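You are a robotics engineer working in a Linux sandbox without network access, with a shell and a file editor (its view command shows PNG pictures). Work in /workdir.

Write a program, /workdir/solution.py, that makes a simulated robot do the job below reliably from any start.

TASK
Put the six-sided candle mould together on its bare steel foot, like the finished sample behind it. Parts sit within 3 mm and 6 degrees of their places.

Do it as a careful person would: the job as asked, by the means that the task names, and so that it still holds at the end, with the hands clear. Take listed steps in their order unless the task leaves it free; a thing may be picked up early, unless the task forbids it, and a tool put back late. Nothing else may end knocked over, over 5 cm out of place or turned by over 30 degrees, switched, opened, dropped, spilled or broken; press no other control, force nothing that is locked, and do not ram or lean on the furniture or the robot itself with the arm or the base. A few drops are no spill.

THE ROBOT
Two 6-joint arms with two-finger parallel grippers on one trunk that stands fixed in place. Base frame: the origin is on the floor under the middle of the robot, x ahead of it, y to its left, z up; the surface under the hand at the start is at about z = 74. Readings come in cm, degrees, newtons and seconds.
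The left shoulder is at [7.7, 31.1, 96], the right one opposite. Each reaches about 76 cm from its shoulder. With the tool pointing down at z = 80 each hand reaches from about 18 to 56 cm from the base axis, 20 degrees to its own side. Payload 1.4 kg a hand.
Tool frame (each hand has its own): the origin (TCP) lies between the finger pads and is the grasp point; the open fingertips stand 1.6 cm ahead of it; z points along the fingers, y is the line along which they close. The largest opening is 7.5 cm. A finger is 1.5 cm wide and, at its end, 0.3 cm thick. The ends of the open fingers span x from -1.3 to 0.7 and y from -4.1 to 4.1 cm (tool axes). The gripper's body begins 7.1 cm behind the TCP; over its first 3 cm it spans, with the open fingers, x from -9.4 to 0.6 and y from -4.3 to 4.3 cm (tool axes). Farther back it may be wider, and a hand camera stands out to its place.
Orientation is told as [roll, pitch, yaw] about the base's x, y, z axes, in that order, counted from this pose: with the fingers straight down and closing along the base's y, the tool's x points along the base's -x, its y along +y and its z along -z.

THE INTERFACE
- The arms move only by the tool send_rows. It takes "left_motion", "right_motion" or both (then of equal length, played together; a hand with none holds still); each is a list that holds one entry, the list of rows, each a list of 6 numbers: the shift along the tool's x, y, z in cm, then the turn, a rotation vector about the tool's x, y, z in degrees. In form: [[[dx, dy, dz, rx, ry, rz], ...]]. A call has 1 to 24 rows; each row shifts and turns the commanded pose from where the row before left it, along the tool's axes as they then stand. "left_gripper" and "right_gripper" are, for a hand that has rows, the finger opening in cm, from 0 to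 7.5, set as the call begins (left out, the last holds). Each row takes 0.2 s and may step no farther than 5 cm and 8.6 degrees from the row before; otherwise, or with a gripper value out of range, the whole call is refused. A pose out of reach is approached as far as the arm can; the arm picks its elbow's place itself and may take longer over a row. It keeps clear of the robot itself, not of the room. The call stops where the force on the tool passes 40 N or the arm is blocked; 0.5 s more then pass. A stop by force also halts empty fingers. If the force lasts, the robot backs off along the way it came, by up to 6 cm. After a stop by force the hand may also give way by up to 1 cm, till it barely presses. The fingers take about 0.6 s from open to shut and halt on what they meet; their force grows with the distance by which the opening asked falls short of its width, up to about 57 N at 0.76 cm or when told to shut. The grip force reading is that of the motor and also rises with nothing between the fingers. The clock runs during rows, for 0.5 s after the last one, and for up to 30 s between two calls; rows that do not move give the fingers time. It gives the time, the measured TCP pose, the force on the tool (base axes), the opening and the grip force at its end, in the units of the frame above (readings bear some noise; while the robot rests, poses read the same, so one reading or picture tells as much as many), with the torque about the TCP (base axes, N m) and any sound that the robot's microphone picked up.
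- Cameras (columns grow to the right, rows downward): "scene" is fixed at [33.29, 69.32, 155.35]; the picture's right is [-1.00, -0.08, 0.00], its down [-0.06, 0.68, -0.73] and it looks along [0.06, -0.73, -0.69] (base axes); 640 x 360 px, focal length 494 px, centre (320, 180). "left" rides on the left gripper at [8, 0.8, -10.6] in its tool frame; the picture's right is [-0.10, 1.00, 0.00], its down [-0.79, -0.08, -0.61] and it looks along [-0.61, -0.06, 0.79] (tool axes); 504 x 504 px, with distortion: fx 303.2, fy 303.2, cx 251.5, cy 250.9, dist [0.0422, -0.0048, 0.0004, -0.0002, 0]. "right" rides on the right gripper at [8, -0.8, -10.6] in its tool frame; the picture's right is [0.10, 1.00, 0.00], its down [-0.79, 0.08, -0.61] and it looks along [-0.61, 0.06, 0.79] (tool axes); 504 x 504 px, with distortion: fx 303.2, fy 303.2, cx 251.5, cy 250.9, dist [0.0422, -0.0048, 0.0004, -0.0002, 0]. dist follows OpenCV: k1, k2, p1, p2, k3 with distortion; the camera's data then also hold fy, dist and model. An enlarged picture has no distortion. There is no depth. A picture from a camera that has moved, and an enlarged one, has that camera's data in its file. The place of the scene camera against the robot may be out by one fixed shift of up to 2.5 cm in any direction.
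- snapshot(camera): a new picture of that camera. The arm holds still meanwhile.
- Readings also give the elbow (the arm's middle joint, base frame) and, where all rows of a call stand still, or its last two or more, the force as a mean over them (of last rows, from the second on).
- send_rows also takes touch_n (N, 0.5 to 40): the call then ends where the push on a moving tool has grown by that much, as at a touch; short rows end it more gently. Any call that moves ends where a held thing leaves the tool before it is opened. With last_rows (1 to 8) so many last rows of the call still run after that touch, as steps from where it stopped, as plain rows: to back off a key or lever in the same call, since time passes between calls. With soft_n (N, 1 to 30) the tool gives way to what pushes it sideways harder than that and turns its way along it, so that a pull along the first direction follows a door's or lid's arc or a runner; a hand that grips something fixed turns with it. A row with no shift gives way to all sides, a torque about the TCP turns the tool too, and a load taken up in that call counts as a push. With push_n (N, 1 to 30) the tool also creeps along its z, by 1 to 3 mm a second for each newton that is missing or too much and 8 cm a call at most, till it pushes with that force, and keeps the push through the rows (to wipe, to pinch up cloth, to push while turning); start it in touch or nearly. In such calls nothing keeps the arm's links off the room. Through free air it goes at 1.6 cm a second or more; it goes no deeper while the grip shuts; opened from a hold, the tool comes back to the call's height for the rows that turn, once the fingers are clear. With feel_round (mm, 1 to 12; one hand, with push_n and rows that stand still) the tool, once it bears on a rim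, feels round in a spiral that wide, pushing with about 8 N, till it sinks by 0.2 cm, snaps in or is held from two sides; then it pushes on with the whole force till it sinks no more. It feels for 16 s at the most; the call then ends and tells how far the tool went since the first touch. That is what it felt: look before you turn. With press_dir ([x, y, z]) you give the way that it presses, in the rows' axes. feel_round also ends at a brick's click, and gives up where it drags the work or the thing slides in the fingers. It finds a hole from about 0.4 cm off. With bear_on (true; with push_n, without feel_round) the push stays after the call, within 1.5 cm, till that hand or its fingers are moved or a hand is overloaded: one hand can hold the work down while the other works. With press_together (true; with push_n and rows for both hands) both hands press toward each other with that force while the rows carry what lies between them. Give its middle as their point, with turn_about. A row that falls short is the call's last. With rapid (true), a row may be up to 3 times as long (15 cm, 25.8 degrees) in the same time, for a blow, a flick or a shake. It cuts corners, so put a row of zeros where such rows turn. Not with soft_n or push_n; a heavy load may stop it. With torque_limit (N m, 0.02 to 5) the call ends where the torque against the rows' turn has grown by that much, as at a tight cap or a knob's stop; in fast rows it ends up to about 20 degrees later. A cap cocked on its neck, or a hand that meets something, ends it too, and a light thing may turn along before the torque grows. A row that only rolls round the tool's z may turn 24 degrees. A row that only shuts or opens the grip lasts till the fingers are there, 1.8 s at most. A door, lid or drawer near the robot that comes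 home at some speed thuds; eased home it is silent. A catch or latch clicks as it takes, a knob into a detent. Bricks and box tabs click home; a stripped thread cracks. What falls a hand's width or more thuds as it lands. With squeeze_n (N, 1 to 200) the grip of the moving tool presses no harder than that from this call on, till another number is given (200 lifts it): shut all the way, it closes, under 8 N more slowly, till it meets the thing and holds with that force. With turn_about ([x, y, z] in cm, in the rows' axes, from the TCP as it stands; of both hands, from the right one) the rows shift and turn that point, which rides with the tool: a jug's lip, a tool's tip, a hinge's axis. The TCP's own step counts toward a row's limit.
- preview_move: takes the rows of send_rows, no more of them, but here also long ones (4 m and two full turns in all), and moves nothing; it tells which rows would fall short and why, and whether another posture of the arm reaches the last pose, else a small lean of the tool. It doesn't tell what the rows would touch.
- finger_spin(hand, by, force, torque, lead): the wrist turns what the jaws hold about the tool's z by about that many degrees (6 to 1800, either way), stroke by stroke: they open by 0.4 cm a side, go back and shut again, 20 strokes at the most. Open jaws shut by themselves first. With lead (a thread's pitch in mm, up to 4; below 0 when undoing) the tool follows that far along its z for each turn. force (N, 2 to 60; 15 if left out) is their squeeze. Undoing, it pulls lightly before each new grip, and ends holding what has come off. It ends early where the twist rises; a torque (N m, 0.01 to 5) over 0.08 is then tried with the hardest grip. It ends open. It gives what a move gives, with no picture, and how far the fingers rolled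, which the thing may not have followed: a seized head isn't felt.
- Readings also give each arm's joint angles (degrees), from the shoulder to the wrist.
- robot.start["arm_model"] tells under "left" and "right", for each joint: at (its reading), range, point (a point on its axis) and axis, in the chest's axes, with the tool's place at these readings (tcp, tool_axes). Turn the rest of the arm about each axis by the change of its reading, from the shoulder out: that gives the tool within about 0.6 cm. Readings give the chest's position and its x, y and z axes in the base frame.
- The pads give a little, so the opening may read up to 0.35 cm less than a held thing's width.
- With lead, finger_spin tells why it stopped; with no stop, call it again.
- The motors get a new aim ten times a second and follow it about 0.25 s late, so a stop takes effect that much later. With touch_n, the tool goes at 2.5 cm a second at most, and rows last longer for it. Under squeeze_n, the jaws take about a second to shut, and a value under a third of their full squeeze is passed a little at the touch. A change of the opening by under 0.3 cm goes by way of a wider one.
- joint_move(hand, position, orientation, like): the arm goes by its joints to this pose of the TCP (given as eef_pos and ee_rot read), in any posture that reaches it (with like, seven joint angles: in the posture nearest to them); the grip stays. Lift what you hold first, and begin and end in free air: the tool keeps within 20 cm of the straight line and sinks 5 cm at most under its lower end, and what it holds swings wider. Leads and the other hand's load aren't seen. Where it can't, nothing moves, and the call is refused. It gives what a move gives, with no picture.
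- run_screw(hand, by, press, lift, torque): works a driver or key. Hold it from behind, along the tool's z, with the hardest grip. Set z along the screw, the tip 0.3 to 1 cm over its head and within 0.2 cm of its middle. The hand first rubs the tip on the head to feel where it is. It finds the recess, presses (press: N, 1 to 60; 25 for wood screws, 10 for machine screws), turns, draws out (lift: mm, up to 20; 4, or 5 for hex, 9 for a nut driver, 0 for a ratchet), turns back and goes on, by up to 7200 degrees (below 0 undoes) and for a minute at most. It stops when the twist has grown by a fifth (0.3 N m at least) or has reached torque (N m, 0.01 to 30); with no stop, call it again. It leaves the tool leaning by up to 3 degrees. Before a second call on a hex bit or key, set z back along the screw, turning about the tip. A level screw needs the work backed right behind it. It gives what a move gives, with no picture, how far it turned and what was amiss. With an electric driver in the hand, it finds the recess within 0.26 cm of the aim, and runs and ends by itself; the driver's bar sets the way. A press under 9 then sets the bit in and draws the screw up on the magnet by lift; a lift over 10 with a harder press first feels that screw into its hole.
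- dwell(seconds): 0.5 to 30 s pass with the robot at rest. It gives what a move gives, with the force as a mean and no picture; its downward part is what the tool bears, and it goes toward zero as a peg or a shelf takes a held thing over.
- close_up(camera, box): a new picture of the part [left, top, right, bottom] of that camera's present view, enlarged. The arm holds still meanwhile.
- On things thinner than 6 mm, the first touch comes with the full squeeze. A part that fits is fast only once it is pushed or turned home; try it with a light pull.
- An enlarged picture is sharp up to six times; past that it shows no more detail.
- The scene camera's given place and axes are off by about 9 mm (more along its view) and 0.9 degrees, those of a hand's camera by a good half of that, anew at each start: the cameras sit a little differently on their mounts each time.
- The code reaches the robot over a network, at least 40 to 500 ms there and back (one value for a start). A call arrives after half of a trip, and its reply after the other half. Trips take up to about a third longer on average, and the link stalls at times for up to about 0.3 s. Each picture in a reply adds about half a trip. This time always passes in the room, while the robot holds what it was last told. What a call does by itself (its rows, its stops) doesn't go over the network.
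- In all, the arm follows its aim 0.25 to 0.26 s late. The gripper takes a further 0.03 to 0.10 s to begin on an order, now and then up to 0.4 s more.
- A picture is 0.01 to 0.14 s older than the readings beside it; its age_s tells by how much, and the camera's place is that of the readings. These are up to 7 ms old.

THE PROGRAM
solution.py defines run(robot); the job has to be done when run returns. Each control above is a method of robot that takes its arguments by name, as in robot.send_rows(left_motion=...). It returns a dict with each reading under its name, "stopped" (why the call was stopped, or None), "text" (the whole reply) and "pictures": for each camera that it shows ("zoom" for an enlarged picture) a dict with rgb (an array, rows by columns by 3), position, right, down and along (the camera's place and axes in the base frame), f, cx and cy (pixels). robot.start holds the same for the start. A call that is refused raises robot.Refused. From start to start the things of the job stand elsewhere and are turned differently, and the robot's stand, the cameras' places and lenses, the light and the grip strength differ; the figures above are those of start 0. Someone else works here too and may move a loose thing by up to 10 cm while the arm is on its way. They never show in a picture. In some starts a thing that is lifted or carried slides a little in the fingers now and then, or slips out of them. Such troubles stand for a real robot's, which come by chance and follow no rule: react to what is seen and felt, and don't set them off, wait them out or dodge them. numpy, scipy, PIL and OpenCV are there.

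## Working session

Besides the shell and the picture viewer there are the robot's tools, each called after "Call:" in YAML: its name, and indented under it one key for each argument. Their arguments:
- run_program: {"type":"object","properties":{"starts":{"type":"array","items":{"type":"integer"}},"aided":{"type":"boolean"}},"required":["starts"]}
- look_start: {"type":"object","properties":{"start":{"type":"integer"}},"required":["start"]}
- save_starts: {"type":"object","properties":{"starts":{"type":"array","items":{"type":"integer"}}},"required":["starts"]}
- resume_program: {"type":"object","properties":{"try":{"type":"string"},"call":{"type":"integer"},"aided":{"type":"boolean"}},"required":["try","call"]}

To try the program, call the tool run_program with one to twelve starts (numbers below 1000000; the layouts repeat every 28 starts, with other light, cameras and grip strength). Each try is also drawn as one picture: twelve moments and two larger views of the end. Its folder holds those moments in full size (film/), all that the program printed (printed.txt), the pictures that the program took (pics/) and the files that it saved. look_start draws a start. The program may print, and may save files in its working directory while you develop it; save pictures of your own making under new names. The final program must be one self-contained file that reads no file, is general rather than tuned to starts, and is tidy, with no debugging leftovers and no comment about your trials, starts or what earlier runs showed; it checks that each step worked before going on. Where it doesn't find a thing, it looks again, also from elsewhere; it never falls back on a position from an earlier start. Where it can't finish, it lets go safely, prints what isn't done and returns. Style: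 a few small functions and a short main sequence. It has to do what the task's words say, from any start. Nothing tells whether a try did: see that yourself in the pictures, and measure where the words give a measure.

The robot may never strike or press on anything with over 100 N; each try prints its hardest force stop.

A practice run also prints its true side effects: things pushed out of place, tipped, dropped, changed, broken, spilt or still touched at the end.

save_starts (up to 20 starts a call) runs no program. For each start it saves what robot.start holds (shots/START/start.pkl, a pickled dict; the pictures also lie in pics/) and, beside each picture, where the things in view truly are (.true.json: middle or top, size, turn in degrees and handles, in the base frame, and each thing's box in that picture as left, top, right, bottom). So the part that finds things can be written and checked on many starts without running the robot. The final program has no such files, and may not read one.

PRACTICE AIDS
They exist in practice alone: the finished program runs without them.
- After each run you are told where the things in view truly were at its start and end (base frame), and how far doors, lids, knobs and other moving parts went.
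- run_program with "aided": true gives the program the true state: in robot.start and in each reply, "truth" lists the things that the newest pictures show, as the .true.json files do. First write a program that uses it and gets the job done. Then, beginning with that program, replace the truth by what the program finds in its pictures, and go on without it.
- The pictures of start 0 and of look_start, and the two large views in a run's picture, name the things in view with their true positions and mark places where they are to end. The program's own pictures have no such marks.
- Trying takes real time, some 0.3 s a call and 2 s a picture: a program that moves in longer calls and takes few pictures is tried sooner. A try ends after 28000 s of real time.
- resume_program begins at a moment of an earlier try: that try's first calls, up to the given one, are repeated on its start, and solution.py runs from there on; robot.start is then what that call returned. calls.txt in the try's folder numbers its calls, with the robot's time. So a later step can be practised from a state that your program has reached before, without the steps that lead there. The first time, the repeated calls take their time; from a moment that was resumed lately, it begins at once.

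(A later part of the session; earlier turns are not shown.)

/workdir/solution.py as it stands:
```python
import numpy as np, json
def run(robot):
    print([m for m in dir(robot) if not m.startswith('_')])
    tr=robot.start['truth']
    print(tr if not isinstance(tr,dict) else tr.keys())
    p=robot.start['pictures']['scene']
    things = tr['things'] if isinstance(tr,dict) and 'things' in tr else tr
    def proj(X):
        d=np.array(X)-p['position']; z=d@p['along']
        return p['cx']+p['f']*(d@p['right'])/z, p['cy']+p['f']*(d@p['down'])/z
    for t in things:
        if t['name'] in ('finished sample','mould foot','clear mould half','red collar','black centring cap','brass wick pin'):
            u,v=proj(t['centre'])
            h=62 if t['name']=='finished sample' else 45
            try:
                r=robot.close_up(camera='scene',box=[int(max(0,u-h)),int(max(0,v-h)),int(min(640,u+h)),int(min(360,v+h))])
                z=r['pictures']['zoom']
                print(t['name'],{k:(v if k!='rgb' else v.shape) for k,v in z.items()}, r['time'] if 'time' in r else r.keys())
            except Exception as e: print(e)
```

Call:
run_program:
  starts: [8,6]
  aided: true

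```text
start 8: the program ran to its end; ended at 2 s after 7 calls; force stops 0; side effects: none; picture: runs/004_start8/film.png
truly, at the start (base frame, cm): brass wick pin middle [49.5, -9.7, 80.7], turned -102.0 degrees; clear mould half middle [37.8, 13.4, 78.2], turned -104.0 degrees; clear mould half middle [57.5, -6.6, 78.2], turned 178.0 degrees; red collar middle [45.7, 16.1, 74.7], turned 131.0 degrees; black centring cap middle [35.5, 2.4, 74.8], turned 3.0 degrees; pin block middle [49.7, -9.8, 75.3], turned -102.0 degrees; mould foot middle [50.0, 4.0, 75.4], turned -90.0 degrees; glass dome middle [52.0, -40.0, 83.1], turned -90.0 degrees; green stem holder middle [39.0, -46.0, 75.6], turned -90.0 degrees; finished sample middle [67.5, 6.0, 81.9], turned -90.0 degrees
truly, at the end (base frame, cm): brass wick pin middle [49.5, -9.7, 80.7], turned -102.0 degrees; clear mould half middle [37.8, 13.4, 78.2], turned -104.0 degrees; clear mould half middle [57.5, -6.6, 78.2], turned 178.0 degrees; red collar middle [45.7, 16.1, 74.7], turned 131.0 degrees; black centring cap middle [35.5, 2.4, 74.8], turned 3.0 degrees; pin block middle [49.7, -9.8, 75.3], turned -102.0 degrees; mould foot middle [50.0, 4.0, 75.4], turned -90.0 degrees; glass dome middle [52.0, -40.0, 83.1], turned -90.0 degrees; green stem holder middle [39.0, -46.0, 75.6], turned -90.0 degrees; finished sample middle [67.5, 6.0, 81.9], turned -90.0 degrees
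array([ 0.3359,  0.7262, -0.5998]), 'along': array([-0.2518, -0.5444, -0.8001]), 'f': 1978.2, 'cx': 732.0, 'cy': 208.0, 'age_s': 0.091, 'rgb': (360, 640, 3)} dict_keys(['stopped', 'text', '4.00 times; it has an f, cx and cy of its own', 'truth', 'pictures'])
clear mould half {'position': array([ 55.18,  43.25, 146.24]), 'right': array([-0.9076,  0.4198,  0.    ]), 'down': array([ 0.3359,  0.7262, -0.5998]), 'along': array([-0.2518, -0.5444, -0.8001]), 'f': 1978.2, 'cx': 236.0, 'cy': -168.0, 'age_s': 0.106, 'rgb': (360, 640, 3)} dict_keys(['stopped', 'text', '4.00 times; it has an f, cx and cy of its own', 'truth', 'pictures'])
clear mould half {'position': array([ 55.18,  43.25, 146.24]), 'right': array([-0.9076,  0.4198,  0.    ]), 'down': array([ 0.3359,  0.7262, -0.5998]), 'along': array([-0.2518, -0.5444, -0.8001]), 'f': 1978.2, 'cx': 884.0, 'cy': 52.0, 'age_s': 0.094, 'rgb': (360, 640, 3)} dict_keys(['stopped', 'text', '4.00 times; it has an f, cx and cy of its own', 'truth', 'pictures'])
red collar {'position': array([ 55.18,  43.25, 146.24]), 'right': array([-0.9076,  0.4198,  0.    ]), 'down': array([ 0.3359,  0.7262, -0.5998]), 'along': array([-0.2518, -0.5444, -0.8001]), 'f': 1978.2, 'cx': 396.0, 'cy': -348.0, 'age_s': 0.099, 'rgb': (360, 640, 3)} dict_keys(['stopped', 'text', '4.00 times; it has an f, cx and cy of its own', 'truth', 'pictures'])
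black centring cap {'position': array([ 55.18,  43.25, 146.24]), 'right': array([-0.9076,  0.4198,  0.    ]), 'down': array([ 0.3359,  0.7262, -0.5998]), 'along': array([-0.2518, -0.5444, -0.8001]), 'f': 1978.2, 'cx': 304.0, 'cy': 28.0, 'age_s': 0.067, 'rgb': (360, 640, 3)} dict_keys(['stopped', 'text', '4.00 times; it has an f, cx and cy of its own', 'truth', 'pictures'])
mould foot {'position': array([ 55.18,  43.25, 146.24]), 'right': array([-0.9076,  0.4198,  0.    ]), 'down': array([ 0.3359,  0.7262, -0.5998]), 'along': array([-0.2518, -0.5444, -0.8001]), 'f': 1978.2, 'cx': 616.0, 'cy': -124.0, 'age_s': 0.082, 'rgb': (360, 640, 3)} dict_keys(['stopped', 'text', '4.00 times; it has an f, cx and cy of its own', 'truth', 'pictures'])
finished sample {'position': array([ 55.18,  43.25, 146.24]), 'right': array([-0.9076,  0.4198,  0.    ]), 'down': array([ 0.3359,  0.7262, -0.5998]), 'along': array([-0.2518, -0.5444, -0.8001]), 'f': 1435.8, 'cx': 883.2, 'cy': -145.2, 'age_s': 0.096, 'rgb': (360, 640, 3)} dict_keys(['stopped', 'text', '2.90 times; it has an f, cx and cy of its own', 'truth', 'pictures'])

start 6: the program ran to its end; ended at 3 s after 6 calls; force stops 0; side effects: none; picture: runs/004_start6/film.png
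truly, at the start (base frame, cm): brass wick pin middle [59.7, -20.7, 80.7], turned -100.0 degrees; clear mould half middle [43.4, 1.3, 78.2], turned 48.0 degrees; clear mould half middle [42.0, -8.8, 78.2], turned 31.0 degrees; red collar middle [54.1, -32.0, 74.7], turned -164.0 degrees; black centring cap middle [44.3, -26.6, 74.8], turned 55.0 degrees; mould foot middle [55.0, -6.0, 75.4], turned -90.0 degrees; pin block middle [59.8, -20.8, 75.3], turned -100.0 degrees; glass dome middle [57.0, -50.0, 83.1], turned -90.0 degrees; green stem holder middle [44.0, -56.0, 75.6], turned -90.0 degrees
truly, at the end (base frame, cm): brass wick pin middle [59.7, -20.7, 80.7], turned -100.0 degrees; clear mould half middle [43.4, 1.3, 78.2], turned 48.0 degrees; clear mould half middle [42.0, -8.8, 78.2], turned 31.0 degrees; red collar middle [54.1, -32.0, 74.7], turned -164.0 degrees; black centring cap middle [44.3, -26.6, 74.8], turned 55.0 degrees; mould foot middle [55.0, -6.0, 75.4], turned -90.0 degrees; pin block middle [59.8, -20.8, 75.3], turned -100.0 degrees; glass dome middle [57.0, -50.0, 83.1], turned -90.0 degrees; green stem holder middle [44.0, -56.0, 75.6], turned -90.0 degrees
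 dome', 'centre': [57.0, -50.0, 83.1], 'size': [11.7, 11.7, 18.3], 'yaw': -90.0, 'tilt': 0, 'foot_top_z': [74.0, 92.3]}, {'name': 'green stem holder', 'centre': [44.0, -56.0, 75.6], 'size': [9.2, 9.2, 3.2], 'yaw': -90.0, 'tilt': 0, 'foot_top_z': [74.0, 77.2]}]
brass wick pin {'position': array([ 41.56,  45.63, 138.95]), 'right': array([-0.9961,  0.0877,  0.    ]), 'down': array([ 0.0556,  0.6308, -0.774 ]), 'along': array([-0.0679, -0.771 , -0.6332]), 'f': 1978.2, 'cx': 868.0, 'cy': 84.0, 'age_s': 0.092, 'rgb': (360, 640, 3)} dict_keys(['stopped', 'text', '4.00 times; it has an f, cx and cy of its own', 'truth', 'pictures'])
clear mould half {'position': array([ 41.56,  45.63, 138.95]), 'right': array([-0.9961,  0.0877,  0.    ]), 'down': array([ 0.0556,  0.6308, -0.774 ]), 'along': array([-0.0679, -0.771 , -0.6332]), 'f': 1978.2, 'cx': 480.0, 'cy': -340.0, 'age_s': 0.084, 'rgb': (360, 640, 3)} dict_keys(['stopped', 'text', '4.00 times; it has an f, cx and cy of its own', 'truth', 'pictures'])
clear mould half {'position': array([ 41.56,  45.63, 138.95]), 'right': array([-0.9961,  0.0877,  0.    ]), 'down': array([ 0.0556,  0.6308, -0.774 ]), 'along': array([-0.0679, -0.771 , -0.6332]), 'f': 1978.2, 'cx': 452.0, 'cy': -132.0, 'age_s': 0.089, 'rgb': (360, 640, 3)} dict_keys(['stopped', 'text', '4.00 times; it has an f, cx and cy of its own', 'truth', 'pictures'])
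red collar {'position': array([ 41.56,  45.63, 138.95]), 'right': array([-0.9961,  0.0877,  0.    ]), 'down': array([ 0.0556,  0.6308, -0.774 ]), 'along': array([-0.0679, -0.771 , -0.6332]), 'f': 1978.2, 'cx': 704.0, 'cy': 152.0, 'age_s': 0.085, 'rgb': (360, 640, 3)} dict_keys(['stopped', 'text', '4.00 times; it has an f, cx and cy of its own', 'truth', 'pictures'])
black centring cap {'position': array([ 41.56,  45.63, 138.95]), 'right': array([-0.9961,  0.0877,  0.    ]), 'down': array([ 0.0556,  0.6308, -0.774 ]), 'along': array([-0.0679, -0.771 , -0.6332]), 'f': 1978.2, 'cx': 508.0, 'cy': 96.0, 'age_s': 0.084, 'rgb': (360, 640, 3)} dict_keys(['stopped', 'text', '4.00 times; it has an f, cx and cy of its own', 'truth', 'pictures'])
mould foot {'position': array([ 41.56,  45.63, 138.95]), 'right': array([-0.9961,  0.0877,  0.    ]), 'down': array([ 0.0556,  0.6308, -0.774 ]), 'along': array([-0.0679, -0.771 , -0.6332]), 'f': 1978.2, 'cx': 768.0, 'cy': -252.0, 'age_s': 0.083, 'rgb': (360, 640, 3)} dict_keys(['stopped', 'text', '4.00 times; it has an f, cx and cy of its own', 'truth', 'pictures'])
```

```bash
cd /workdir; ls -R runs/004_start8; head -c 1500 runs/004_start8/printed.txt; cat runs/004_start8/calls.txt; cat > mont.py <<'E'
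import sys,cv2,numpy as np
out=sys.argv[1]; n=int(sys.argv[2]); sc=float(sys.argv[3]); fs=sys.argv[4:]
ims=[cv2.imread(f) for f in fs]
ims=[cv2.resize(i,None,fx=sc,fy=sc,interpolation=cv2.INTER_AREA if sc<1 else cv2.INTER_CUBIC) for i in ims]
H=max(i.shape[0] for i in ims);W=max(i.shape[1] for i in ims)
o=[]
for i,f in zip(ims,fs):
    c=np.zeros((H,W,3),np.uint8);c[:i.shape[0],:i.shape[1]]=i
    cv2.putText(c,f.split('/')[-1][:-4],(3,14),0,0.5,(0,255,255),1);o.append(c)
while len(o)%n:o.append(o[0]*0)
cv2.imwrite(out,np.vstack([np.hstack(o[i:i+n]) for i in range(0,len(o),n)]))
E
python3 mont.py pics/m.png 3 1 runs/004_start8/pics/*zoom*.png runs/004_start6/pics/*zoom*.png
```

```text
runs/004_start8:
calls.txt
film
film.png
pics
printed.txt
solution.py

runs/004_start8/film:
00_0s.png
01_0s.png
02_0s.png
03_0s.png
04_0s.png
05_0s.png
06_2s.png
07_2s.png
08_2s.png
09_2s.png
10_2s.png
11_2s.png

runs/004_start8/pics:
000_left.json
000_left.png
000_right.json
000_right.png
000_scene.json
000_scene.png
001_zoom.json
001_zoom.png
002_zoom.json
002_zoom.png
003_zoom.json
003_zoom.png
004_zoom.json
004_zoom.png
005_zoom.json
005_zoom.png
006_zoom.json
006_zoom.png
007_zoom.json
007_zoom.png
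['Refused', 'start']
[{'name': 'brass wick pin', 'centre': [49.5, -9.7, 80.7], 'size': [0.4, 0.4, 12.5], 'yaw': -102.0, 'tilt': 2, 'foot_top_z': [74.5, 87.0]}, {'name': 'clear mould half', 'centre': [37.8, 13.4, 78.2], 'size': [6.0, 2.6, 8.5], 'yaw': -104.0, 'tilt': 0, 'foot_top_z': [74.0, 82.5]}, {'name': 'clear mould half', 'centre': [57.5, -6.6, 78.2], 'size': [6.0, 2.6, 8.5], 'yaw': 178.0, 'tilt': 0, 'foot_top_z': [74.0, 82.5]}, {'name': 'red collar', 'centre': [45.7, 16.1, 74.7], 'size': [6.6, 5.7, 1.4], 'yaw': 131.0, 'tilt': 0, 'foot_top_z': [74.0, 75.4]}, {'name': 'black centring cap', 'centre': [35.5, 2.4, 74.8], 'size': [6.5, 5.6, 1.6], 'yaw': 3.0, 'tilt': 0, 'foot_top_z': [74.0, 75.6]}, {'name': 'pin block', 'centre': [49.7, -9.8, 75.3], 'size': [4.0, 4.0, 2.6], 'yaw': -102.0, 'tilt': 0, 'foot_top_z': [74.0, 76.6]}, {'name': 'mould foot', 'centre': [50.0, 4.0, 75.4], 'size': [11.0, 11.0, 2.9], 'yaw': -90.0, 'tilt': 0, 'foot_top_z': [74.0, 76.9]}, {'name': 'glass dome', 'centre': [52.0, -40.0, 83.1], 'size': [11.7, 11.7, 18.3], 'yaw': -90.0, 'tilt': 0, 'foot_top_z': [74.0, 92.3]}, {'name': 'green stem holder', 'centre': [39.0, -46.0, 75.6], 'size': [9.2, 9.2, 3.2], 'yaw': -90.0, 'tilt': 0, 'foot_top_z': [74.0, 77.2]}, {'name': 'finished sample', 'centre': [67.5, 6.0, 81.9], 'size': [13.0, 12.0, 15.7], 'yaw': -90.0, 'tilt': 0, 'foot_top_z': [74.0, 89.7]}]
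brass wick pin {'position': array([ 55.18,  43.25, 146.24]), 'right': array([-0.9076,  0.4198,  0.    ]), 'down': 1 0.1 s close_up
2 0.4 s close_up
3 0.7 s close_up
4 1.0 s close_up
5 1.3 s close_up
6 1.6 s close_up
7 1.8 s close_up
```

View /workdir/pics/m.png

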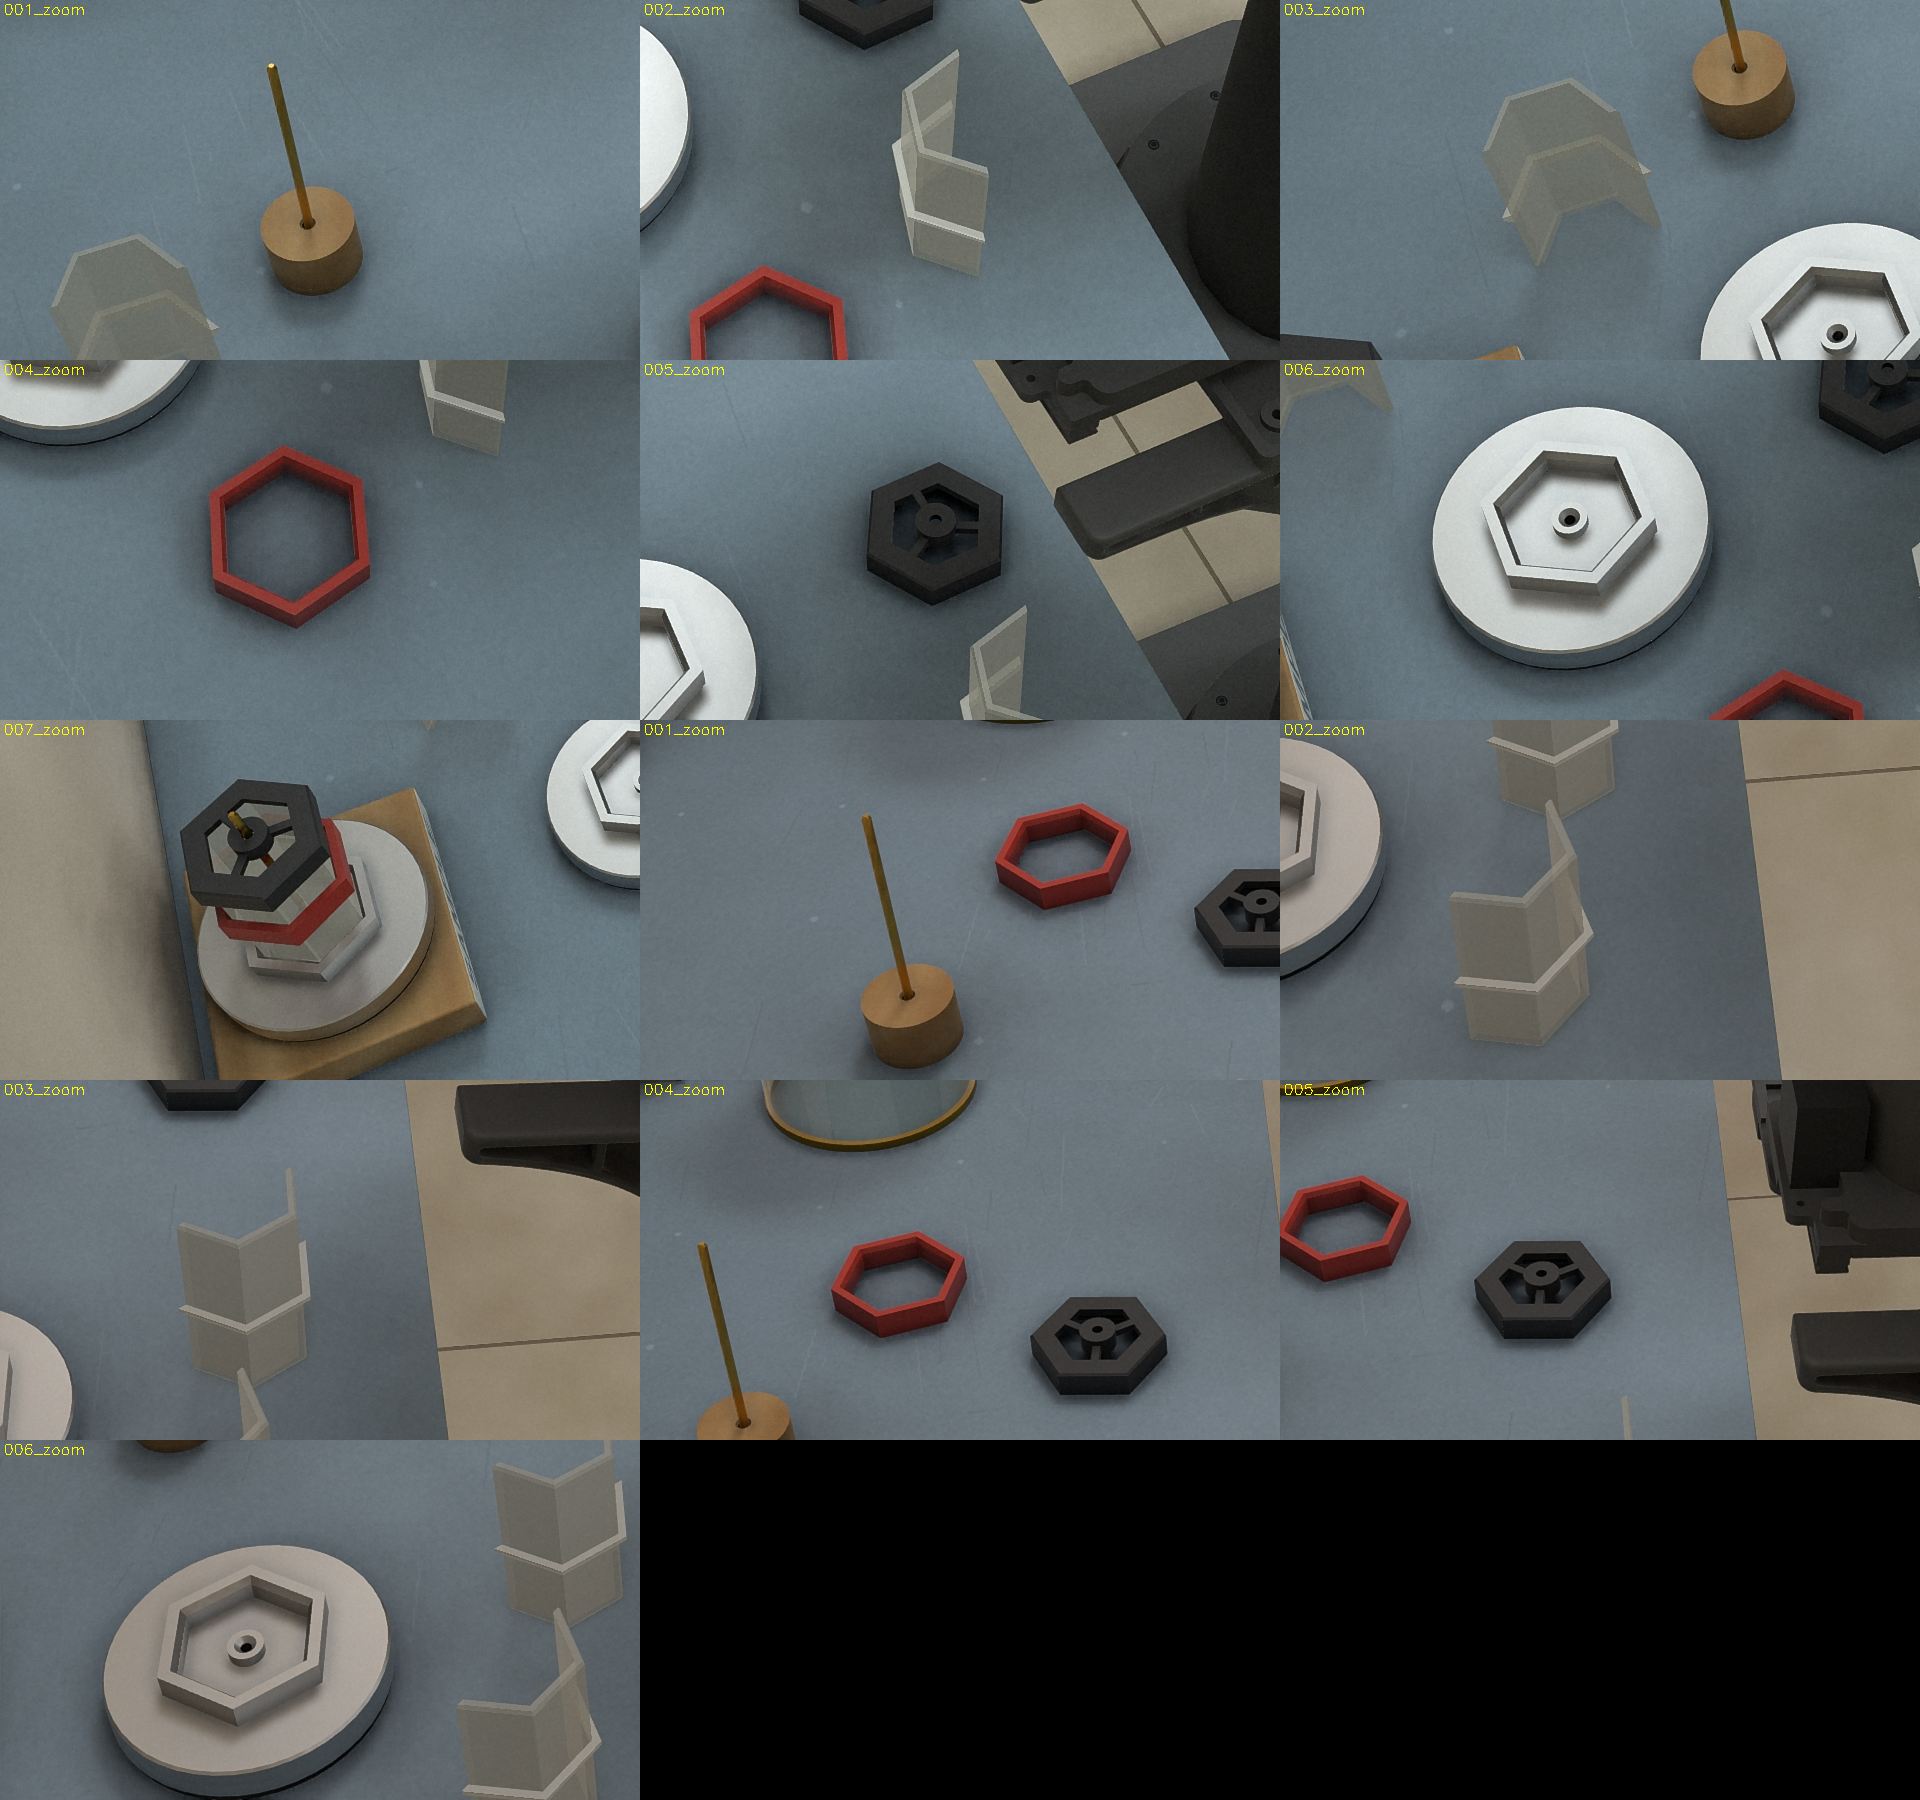

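```bash
cd /workdir; mkdir -p dev; cat > dev/base0.py <<'E'
import numpy as np, pickle
from scipy.spatial.transform import Rotation as Rot
R0=np.diag([-1.,1,-1])
def Rrpy(r): return Rot.from_euler('xyz',r,degrees=True).as_matrix()@R0
LOG=[]
class Arm:
    def __init__(s,robot,n):
        s.robot=robot;s.n=n;s.r=robot.start
        s.p=np.array(s.r[n+'_eef_pos']);s.R=Rrpy(s.r[n+'_ee_rot'])
    def meas(s): return Rrpy(s.r[s.n+'_ee_rot']),np.array(s.r[s.n+'_eef_pos'])
    def go(s,R,p,grip=None,step=3,ang=6,hold=0,**kw):
        p=np.array(p,float)
        rv=Rot.from_matrix(s.R.T@R).as_rotvec(degrees=True)
        n=max(1,int(np.ceil(max(np.linalg.norm(p-s.p)/step,np.linalg.norm(rv)/ang))))
        dp=(p-s.p)/n;rows=[];Rc=s.R
        for i in range(n):
            rows.append([float(x) for x in np.r_[Rc.T@dp,rv/n]]);Rc=Rc@Rot.from_rotvec(rv/n,degrees=True).as_matrix()
        rows+=[[0.]*6]*hold
        for i in range(0,len(rows),24):
            a={s.n+'_motion':[rows[i:i+24]]}
            if grip is not None:a[s.n+'_gripper']=grip
            s.r=s.robot.send_rows(**a,**kw)
            if s.r['stopped']:print('STOP',s.r['stopped'])
        s.R,s.p=R,p
        Rm,pm=s.meas()
        print(s.n,'cmd',p.round(2),'err',(pm-p).round(2),Rot.from_matrix(Rm@R.T).as_rotvec(degrees=True).round(1),'F',s.r[s.n+'_ft_force'],'q',s.r[s.n+'_joint angles'],'t',s.r['time'])
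        return s.r
def log(tag,r,**kw):
    LOG.append((tag,r,kw)); return r
def dump(): pickle.dump(LOG,open('log.pkl','wb'))
def proj(p,X):
    d=np.array(X)-p['position']; z=d@p['along']
    return p['cx']+p['f']*(d@p['right'])/z, p['cy']+p['f']*(d@p['down'])/z
E
cat dev/base0.py > solution.py; cat >> solution.py <<'E'
def run(robot):
    L=Arm(robot,'left');A=Arm(robot,'right')
    r=L.go(Rrpy([0,0,0]),[27,35,100])
    print(r['text']); print(r.keys(), r['pictures'].keys())
    def look(tag,boxes=([126,126,378,378],)):
        r=log(tag,robot.snapshot(camera='right'),rd=A.r)
        for b in boxes: log(tag+'z',robot.close_up(camera='right',box=b),rd=A.r)
    A.go(Rrpy([0,0,35]),[34,-5,92]);look('a')
    A.go(Rrpy([0,0,35]),[36,-4,84]);look('b')
    for d in [0.05,0.05,0.1,0.1,0.2,0.2,0.4,-0.05,-0.05,-0.1,-0.1,-0.2,-0.2,-0.4]:
        A.go(A.R,A.p+[d,0,0])
    for d in [0.05,0.05,0.1,0.1,0.2,0.2,0.4,-0.05,-0.05,-0.1,-0.1,-0.2,-0.2,-0.4]:
        A.go(A.R,A.p+[0,0,d])
    print(A.r['text'])
    A.go(Rrpy([0,-40,20]),[46,-3,88],grip=7.5);look('c',([150,110,350,310],[150,0,350,200]))
    A.go(Rrpy([0,-40,20]),[46,-3,88],grip=0,hold=4);look('d',([200,150,300,250],))
    dump()
E
```

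```text
(no output)
```

Call:
run_program:
  starts: [24]
  aided: true

```text
start 24: the program ran to its end; ended at 34 s after 42 calls; force stops 0; side effects: none; picture: runs/005_start24/film.png
truly, at the start (base frame, cm): brass wick pin middle [49.6, -16.4, 80.7], turned -73.0 degrees; clear mould half middle [38.1, 18.1, 78.2], turned 137.0 degrees; clear mould half middle [47.0, 12.5, 78.2], turned 92.0 degrees; red collar middle [27.1, 5.9, 74.7], turned -124.0 degrees; black centring cap middle [29.6, -12.1, 74.8], turned 157.0 degrees; mould foot middle [40.0, -1.0, 75.4], turned -90.0 degrees; pin block middle [49.8, -16.4, 75.3], turned -73.0 degrees; finished sample middle [57.5, 1.0, 81.9], turned -90.0 degrees; glass dome middle [42.0, -45.0, 83.1], turned -90.0 degrees
truly, at the end (base frame, cm): brass wick pin middle [49.6, -16.4, 80.7], turned -73.0 degrees; clear mould half middle [38.1, 18.1, 78.2], turned 137.0 degrees; clear mould half middle [47.0, 12.5, 78.2], turned 92.0 degrees; red collar middle [27.1, 5.9, 74.7], turned -124.0 degrees; black centring cap middle [29.6, -12.1, 74.8], turned 157.0 degrees; mould foot middle [40.0, -1.0, 75.4], turned -90.0 degrees; finished sample middle [57.5, 1.0, 81.9], turned -90.0 degrees; pin block middle [49.8, -16.4, 75.3], turned -73.0 degrees
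.7
right cmd [36.  -4.  84.3] err [-0.14 -0.24 -0.72] [-0.6  1.   0.1] F [3.3, 1.1, -1.6] q [40.1, 43.7, 0.0, 77.5, 59.9, 89.8, 5.1] t 20.5
right cmd [36.  -4.  84.5] err [-0.1  -0.25 -0.83] [-0.5  1.   0.1] F [1.8, 1.0, -2.9] q [40.1, 43.6, 0.0, 77.5, 60.0, 89.8, 5.1] t 21.4
right cmd [36.  -4.  84.7] err [-0.18 -0.25 -0.88] [-0.5  1.   0.1] F [1.2, -1.1, -1.6] q [40.2, 43.4, 0.0, 77.4, 60.3, 89.8, 5.1] t 22.2
right cmd [36.  -4.  85.1] err [-0.25 -0.29 -0.88] [-0.7  1.   0.1] F [2.7, 0.6, -3.0] q [40.2, 43.1, 0.0, 77.1, 61.0, 89.8, 5.1] t 23.0
right cmd [36.   -4.   85.05] err [-0.22 -0.27 -0.85] [-0.7  1.   0.1] F [1.3, 0.5, -2.4] q [40.2, 43.1, 0.0, 77.1, 60.9, 89.8, 5.1] t 23.9
right cmd [36. -4. 85.] err [-0.22 -0.27 -0.79] [-0.7  1.   0.1] F [1.3, -0.2, -1.7] q [40.2, 43.1, 0.0, 77.1, 61.0, 89.8, 5.1] t 24.7
right cmd [36.  -4.  84.9] err [-0.13 -0.27 -0.69] [-0.5  0.9  0.1] F [4.5, 3.3, -1.6] q [40.1, 43.0, 0.0, 77.1, 60.8, 89.8, 5.0] t 25.5
right cmd [36.  -4.  84.8] err [-0.23 -0.25 -0.6 ] [-0.7  1.   0.1] F [-2.0, -2.4, -1.6] q [40.2, 43.1, 0.0, 77.1, 60.9, 89.9, 5.1] t 26.3
right cmd [36.  -4.  84.6] err [-0.17 -0.25 -0.4 ] [-0.5  0.9  0.1] F [2.3, -0.3, 0.0] q [40.2, 43.1, 0.0, 77.1, 60.8, 89.9, 5.1] t 27.1
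right cmd [36.  -4.  84.4] err [-0.06 -0.15 -0.25] [-0.3  0.6  0.1] F [3.4, 1.3, -0.5] q [40.2, 43.1, 0.0, 77.1, 60.5, 89.9, 5.1] t 27.9
right cmd [36. -4. 84.] err [ 0.03 -0.06  0.02] [-0.1  0.3  0.1] F [1.3, 1.1, 0.8] q [40.2, 43.1, 0.0, 77.3, 59.9, 89.9, 5.1] t 28.8
time: 28.8
left_eef_pos: [27.18, 34.92, 100.1]
left_ee_rot: [0.1, 0.0, 0.1]
left_ft_force: [2.9, 0.3, 2.1]
left_moment: [0.03, -0.04, 0.02]
left_opening: 7.5
left_gripper_force: 0.0
left_joint angles: [-10.9, -2.5, 0.0, 102.3, 80.2, 90.1, -10.7]
left_elbow: [6.91, 30.2, 122.42]
right_eef_pos: [36.03, -4.06, 84.02]
right_ee_rot: [0.1, 0.3, 35.1]
right_ft_force: [1.3, 1.1, 0.8]
right_moment: [-0.02, 0.03, 0.01]
right_opening: 7.5
right_gripper_force: 0.1
right_joint angles: [40.2, 43.1, 0.0, 77.3, 59.9, 89.9, 5.1]
right_elbow: [21.3, -17.11, 115.31]
right joints allow a turn about the tool's z of: [110.0, -120.0]
chest position: [0.01, 0.0, 95.99]
chest axes: [[1.0, 0.0, 0.0], [0.0, 1.0, 0.0], [0.0, 0.0, 1.0]]
right cmd [46. -3. 88.] err [-0.14  0.16 -0.63] [-0.5  1.   0.8] F [3.2, 1.8, -1.0] q [36.6, 27.1, 0.0, 101.5, 13.7, 99.9, 12.3] t 31.0
right cmd [46. -3. 88.] err [-0.15  0.09 -0.62] [-0.6  0.8  0.6] F [2.6, 3.4, 0.4] q [36.6, 27.0, 0.0, 101.6, 13.6, 100.2, 12.3] t 33.8
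```

```bash
cd /workdir; grep -E "^(right|left) cmd|dict_keys" runs/005_start24/printed.txt | cut -c1-170 | head -22; ls runs/005_start24 runs/005_start24/pics; python3 mont.py pics/m.png 3 1 runs/005_start24/pics/0{01,02,03,04,05,06,07,08,09}_*.png
```

```text
left cmd [ 27.  35. 100.] err [ 0.31 -0.09  0.08] [ 0.  -0.2  0.1] F [2.5, -1.2, -1.3] q [-10.8, -2.3, 0.0, 102.1, 80.0, 90.0, -10.7] t 1.8
dict_keys(['stopped', 'text', 'time', 'left_eef_pos', 'left_ee_rot', 'left_ft_force', 'left_moment', 'left_opening', 'left_gripper_force', 'left_joint angles', 'left_elbo
right cmd [34. -5. 92.] err [-0.21 -0.29  0.12] [-0.1  0.5 -0.7] F [-5.9, -4.0, -2.1] q [40.7, 33.5, 0.0, 74.5, 72.4, 89.7, 6.5] t 3.6
right cmd [36. -4. 84.] err [-0.04  0.34  0.52] [ 0.5 -0.2 -0.3] F [-1.2, -0.6, 3.0] q [40.6, 42.3, 0.0, 77.4, 59.7, 89.8, 5.9] t 5.4
right cmd [36.05 -4.   84.  ] err [-0.09  0.33  0.52] [ 0.5 -0.2 -0.3] F [-0.5, 1.2, 2.0] q [40.6, 42.3, 0.0, 77.4, 59.7, 89.8, 5.9] t 6.5
right cmd [36.1 -4.  84. ] err [-0.11  0.2   0.44] [ 0.4 -0.1 -0.3] F [-4.8, -1.9, 1.1] q [40.4, 42.5, 0.0, 77.4, 59.8, 89.8, 5.7] t 7.3
right cmd [36.2 -4.  84. ] err [-0.19  0.21  0.44] [ 0.5 -0.2 -0.3] F [-2.5, -0.6, 1.1] q [40.4, 42.4, 0.0, 77.4, 59.7, 89.8, 5.7] t 8.1
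right cmd [36.3 -4.  84. ] err [-0.31  0.13  0.24] [ 0.2  0.  -0.3] F [-4.3, -2.5, 0.3] q [40.4, 42.7, 0.0, 77.4, 59.8, 89.8, 5.6] t 9.0
right cmd [36.5 -4.  84. ] err [-0.33  0.17  0.2 ] [ 0.2  0.  -0.3] F [-5.0, -3.7, -0.3] q [40.2, 43.1, 0.0, 76.9, 59.9, 89.8, 5.5] t 9.8
right cmd [36.7 -4.  84. ] err [-0.26  0.19  0.28] [ 0.4 -0.1 -0.2] F [-4.9, -2.4, -0.3] q [40.0, 43.3, 0.0, 76.3, 60.1, 89.8, 5.3] t 10.6
right cmd [37.1 -4.  84. ] err [-0.26  0.2   0.14] [ 0.3 -0.1 -0.2] F [-6.8, -4.3, -1.2] q [39.7, 44.2, 0.0, 75.1, 60.4, 89.8, 5.0] t 11.4
right cmd [37.05 -4.   84.  ] err [-0.22  0.19  0.16] [ 0.3 -0.1 -0.2] F [-4.2, -2.7, -0.4] q [39.7, 44.2, 0.0, 75.1, 60.4, 89.8, 5.0] t 12.3
right cmd [37. -4. 84.] err [-0.16  0.19  0.16] [ 0.3 -0.1 -0.2] F [-4.5, -3.7, 0.1] q [39.7, 44.2, 0.0, 75.1, 60.4, 89.8, 5.0] t 13.1
right cmd [36.9 -4.  84. ] err [-0.05  0.19  0.16] [ 0.3 -0.1 -0.3] F [-4.6, -1.9, 0.2] q [39.7, 44.2, 0.0, 75.1, 60.4, 89.8, 5.0] t 13.9
right cmd [36.8 -4.  84. ] err [0.05 0.2  0.16] [ 0.4 -0.2 -0.2] F [-1.8, -1.1, 0.3] q [39.7, 44.2, 0.0, 75.1, 60.4, 89.8, 5.0] t 14.8
right cmd [36.6 -4.  84. ] err [0.11 0.15 0.07] [ 0.3 -0.  -0.2] F [5.2, 4.2, 1.2] q [39.8, 44.1, 0.0, 75.4, 60.3, 89.8, 5.0] t 15.6
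right cmd [36.4 -4.  84. ] err [ 0.14  0.12 -0.04] [ 0.1  0.2 -0.2] F [5.5, 4.9, 0.7] q [39.9, 44.1, 0.0, 75.7, 60.3, 89.8, 5.0] t 16.4
right cmd [36. -4. 84.] err [-0.09 -0.28 -0.6 ] [-0.7  1.1  0. ] F [3.5, 2.7, 0.2] q [40.1, 44.0, 0.0, 77.5, 59.8, 89.9, 5.1] t 17.2
right cmd [36.   -4.   84.05] err [-0.11 -0.29 -0.65] [-0.8  1.1  0. ] F [4.0, 2.5, -1.1] q [40.1, 44.0, 0.0, 77.5, 59.9, 89.8, 5.1] t 18.1
right cmd [36.  -4.  84.1] err [-0.1  -0.28 -0.57] [-0.6  1.  -0. ] F [3.7, 3.6, -1.0] q [40.1, 43.8, 0.0, 77.5, 59.9, 89.8, 5.0] t 18.9
right cmd [36.  -4.  84.2] err [-0.13 -0.25 -0.67] [-0.6  1.  -0. ] F [3.4, 2.4, -1.2] q [40.1, 43.8, 0.0, 77.5, 59.9, 89.8, 5.1] t 19.7
right cmd [36.  -4.  84.3] err [-0.14 -0.24 -0.72] [-0.6  1.   0.1] F [3.3, 1.1, -1.6] q [40.1, 43.7, 0.0, 77.5, 59.9, 89.8, 5.1] t 20.5
runs/005_start24:
calls.txt
film
film.png
log.pkl
pics
printed.txt
solution.py

runs/005_start24/pics:
000_left.json
000_left.png
000_right.json
000_right.png
000_scene.json
000_scene.png
003_right.json
003_right.png
004_zoom.json
004_zoom.png
007_right.json
007_right.png
008_zoom.json
008_zoom.png
042_right.json
042_right.png
043_zoom.json
043_zoom.png
044_zoom.json
044_zoom.png
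047_right.json
047_right.png
048_zoom.json
048_zoom.png[ WARN:0@0.015] global loadsave.cpp:275 findDecoder imread_('runs/005_start24/pics/001_*.png'): can't open/read file: check file path/integrity
[ WARN:0@0.015] global loadsave.cpp:275 findDecoder imread_('runs/005_start24/pics/002_*.png'): can't open/read file: check file path/integrity
[ WARN:0@0.033] global loadsave.cpp:275 findDecoder imread_('runs/005_start24/pics/005_*.png'): can't open/read file: check file path/integrity
[ WARN:0@0.033] global loadsave.cpp:275 findDecoder imread_('runs/005_start24/pics/006_*.png'): can't open/read file: check file path/integrity
[ WARN:0@0.050] global loadsave.cpp:275 findDecoder imread_('runs/005_start24/pics/009_*.png'): can't open/read file: check file path/integrity
Traceback (most recent call last):
  File "/workdir/mont.py", line 4, in <module>
    ims=[cv2.resize(i,None,fx=sc,fy=sc,interpolation=cv2.INTER_AREA if sc<1 else cv2.INTER_CUBIC) for i in ims]
         ~~~~~~~~~~^^^^^^^^^^^^^^^^^^^^^^^^^^^^^^^^^^^^^^^^^^^^^^^^^^^^^^^^^^^^^^^^^^^^^^^^^^^^^^
cv2.error: OpenCV(4.12.0) /io/opencv/modules/imgproc/src/resize.cpp:4208: error: (-215:Assertion failed) !ssize.empty() in function 'resize'
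```

View /workdir/pics/m.png

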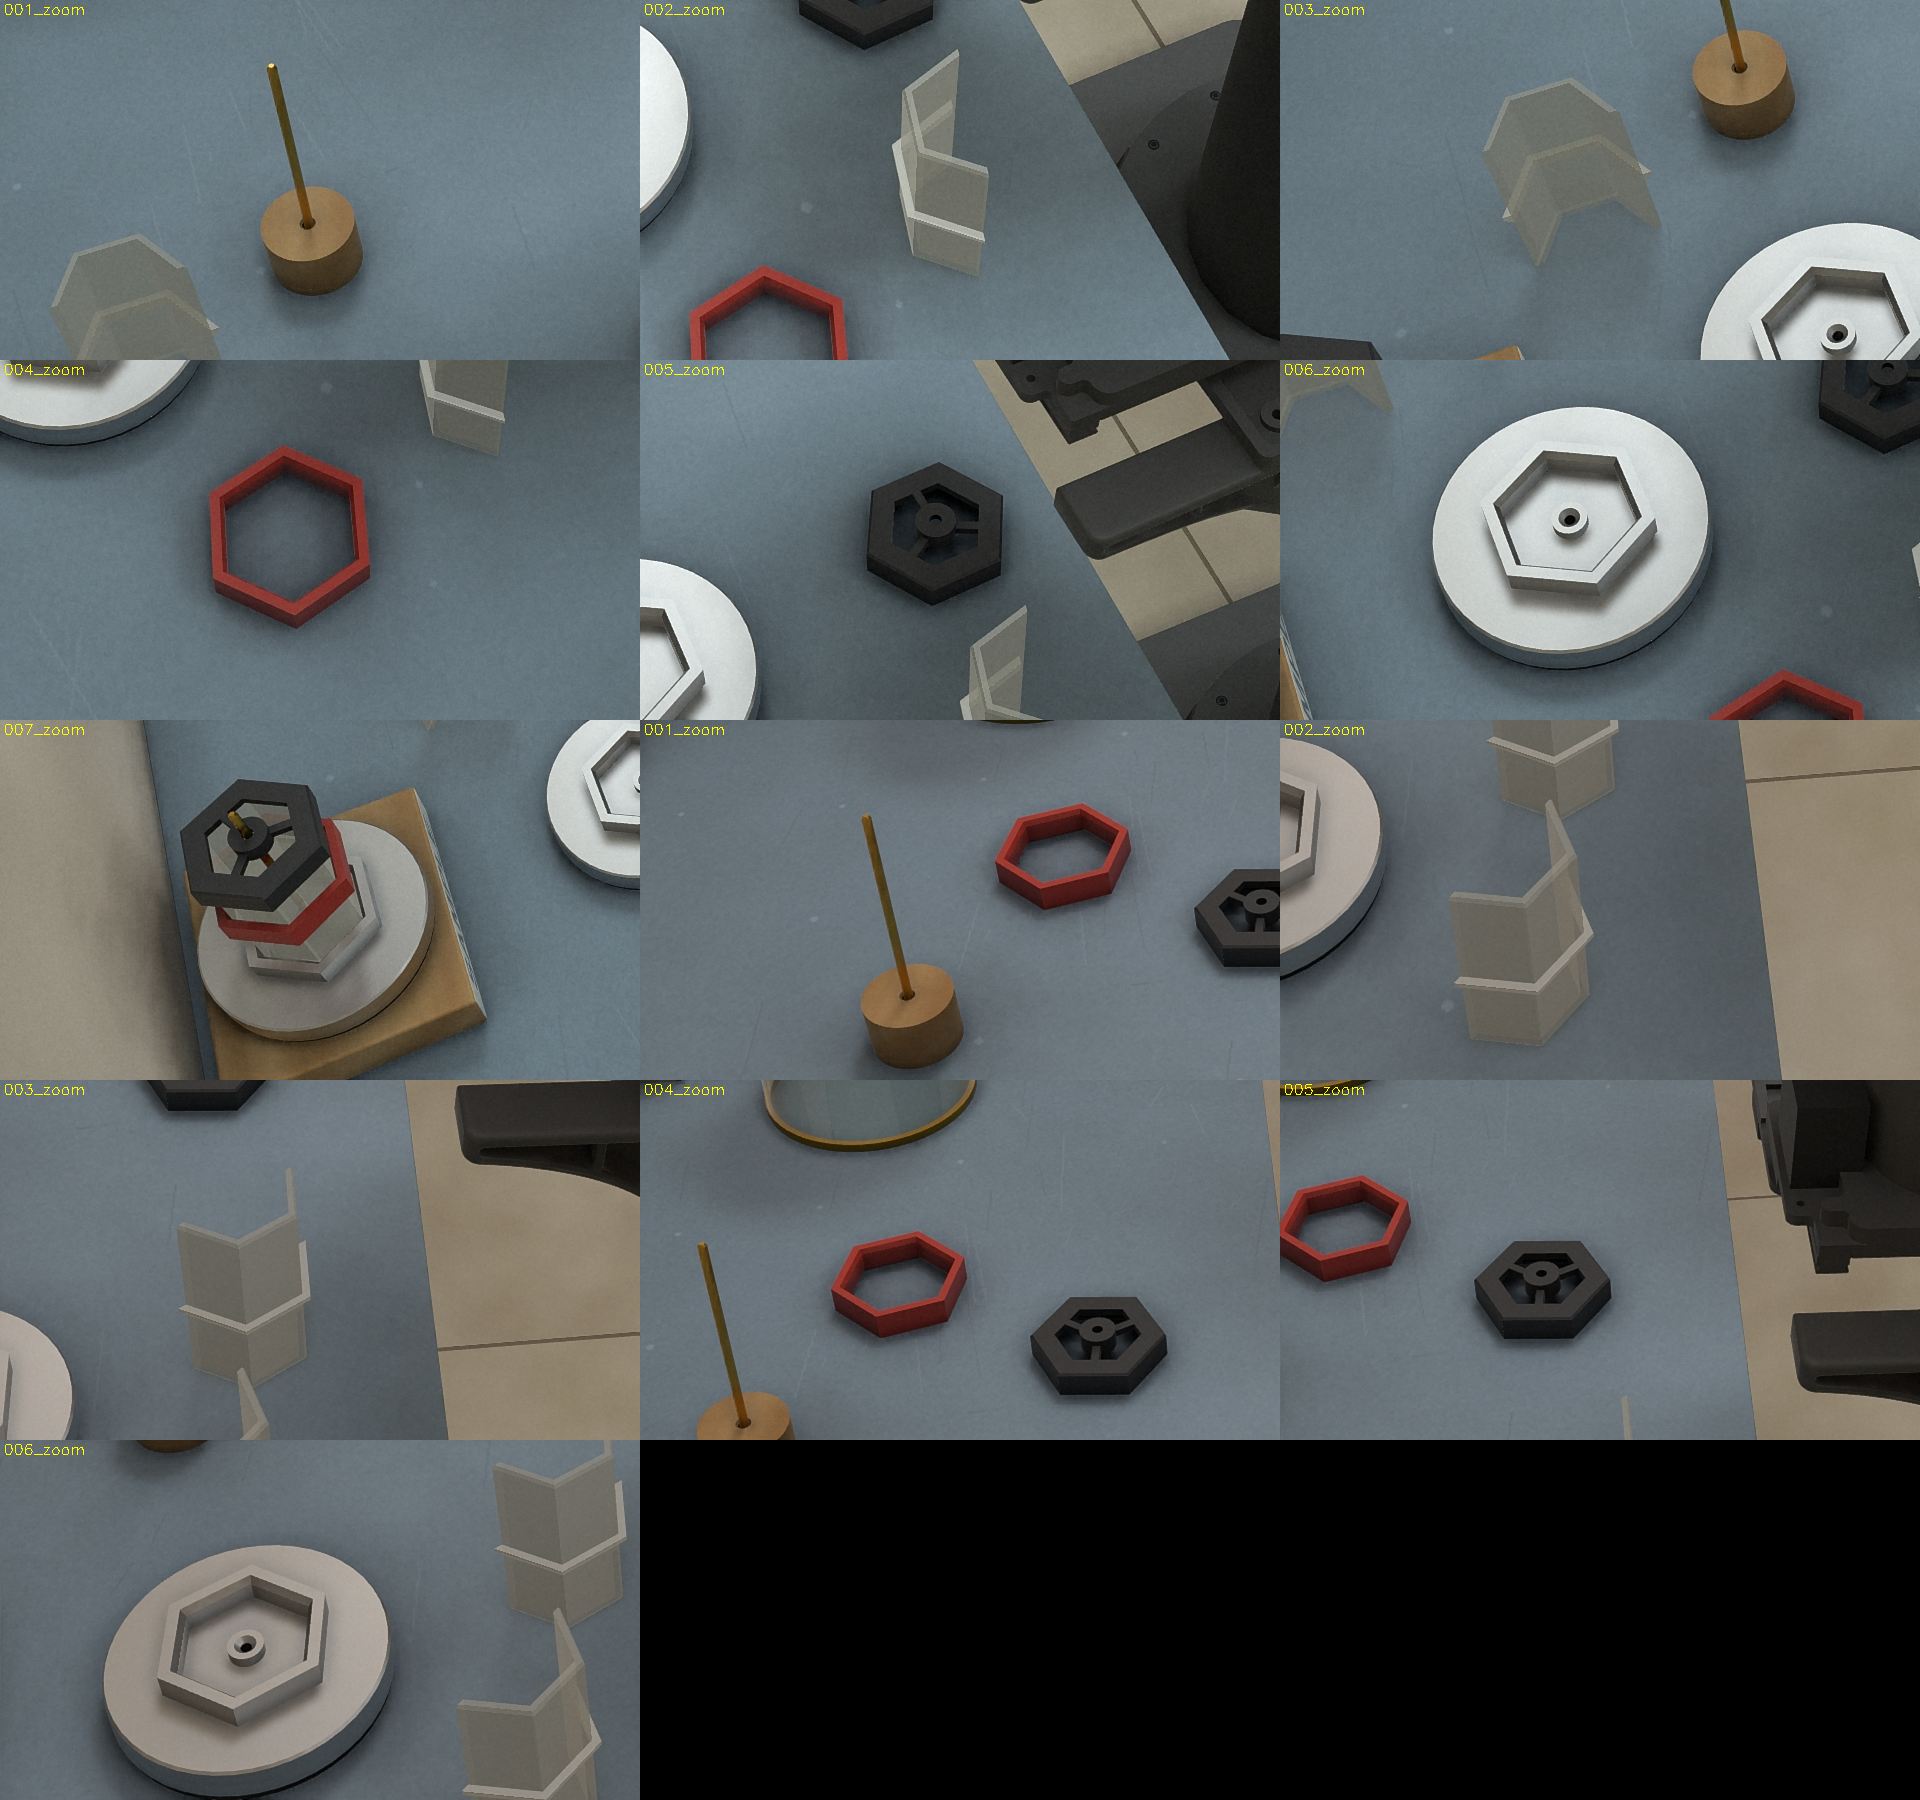

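```bash
cd /workdir; python3 mont.py pics/m.png 3 1 runs/005_start24/pics/0{03,04,07,08,42,43,44,47,48}_*.png; cat runs/005_start24/pics/008_zoom.json; cat runs/005_start24/pics/007_right.json
```

```text
{"position": [29.81, -8.93, 95.07], "right": [-0.6469, 0.7625, 0.0036], "down": [0.6004, 0.5064, 0.6189], "along": [0.47, 0.4026, -0.7855], "f": 610.6, "cx": 250.9, "cy": 249.8, "age_s": 0.029}{"position": [29.81, -8.93, 95.06], "right": [-0.647, 0.7625, 0.0037], "down": [0.6003, 0.5064, 0.619], "along": [0.4701, 0.4027, -0.7854], "f": 303.2, "cx": 251.5, "cy": 250.9, "fy": 303.2, "dist": [0.0422, -0.0048, 0.0004, -0.0002, 0], "model": "radial", "age_s": 0.025}
```

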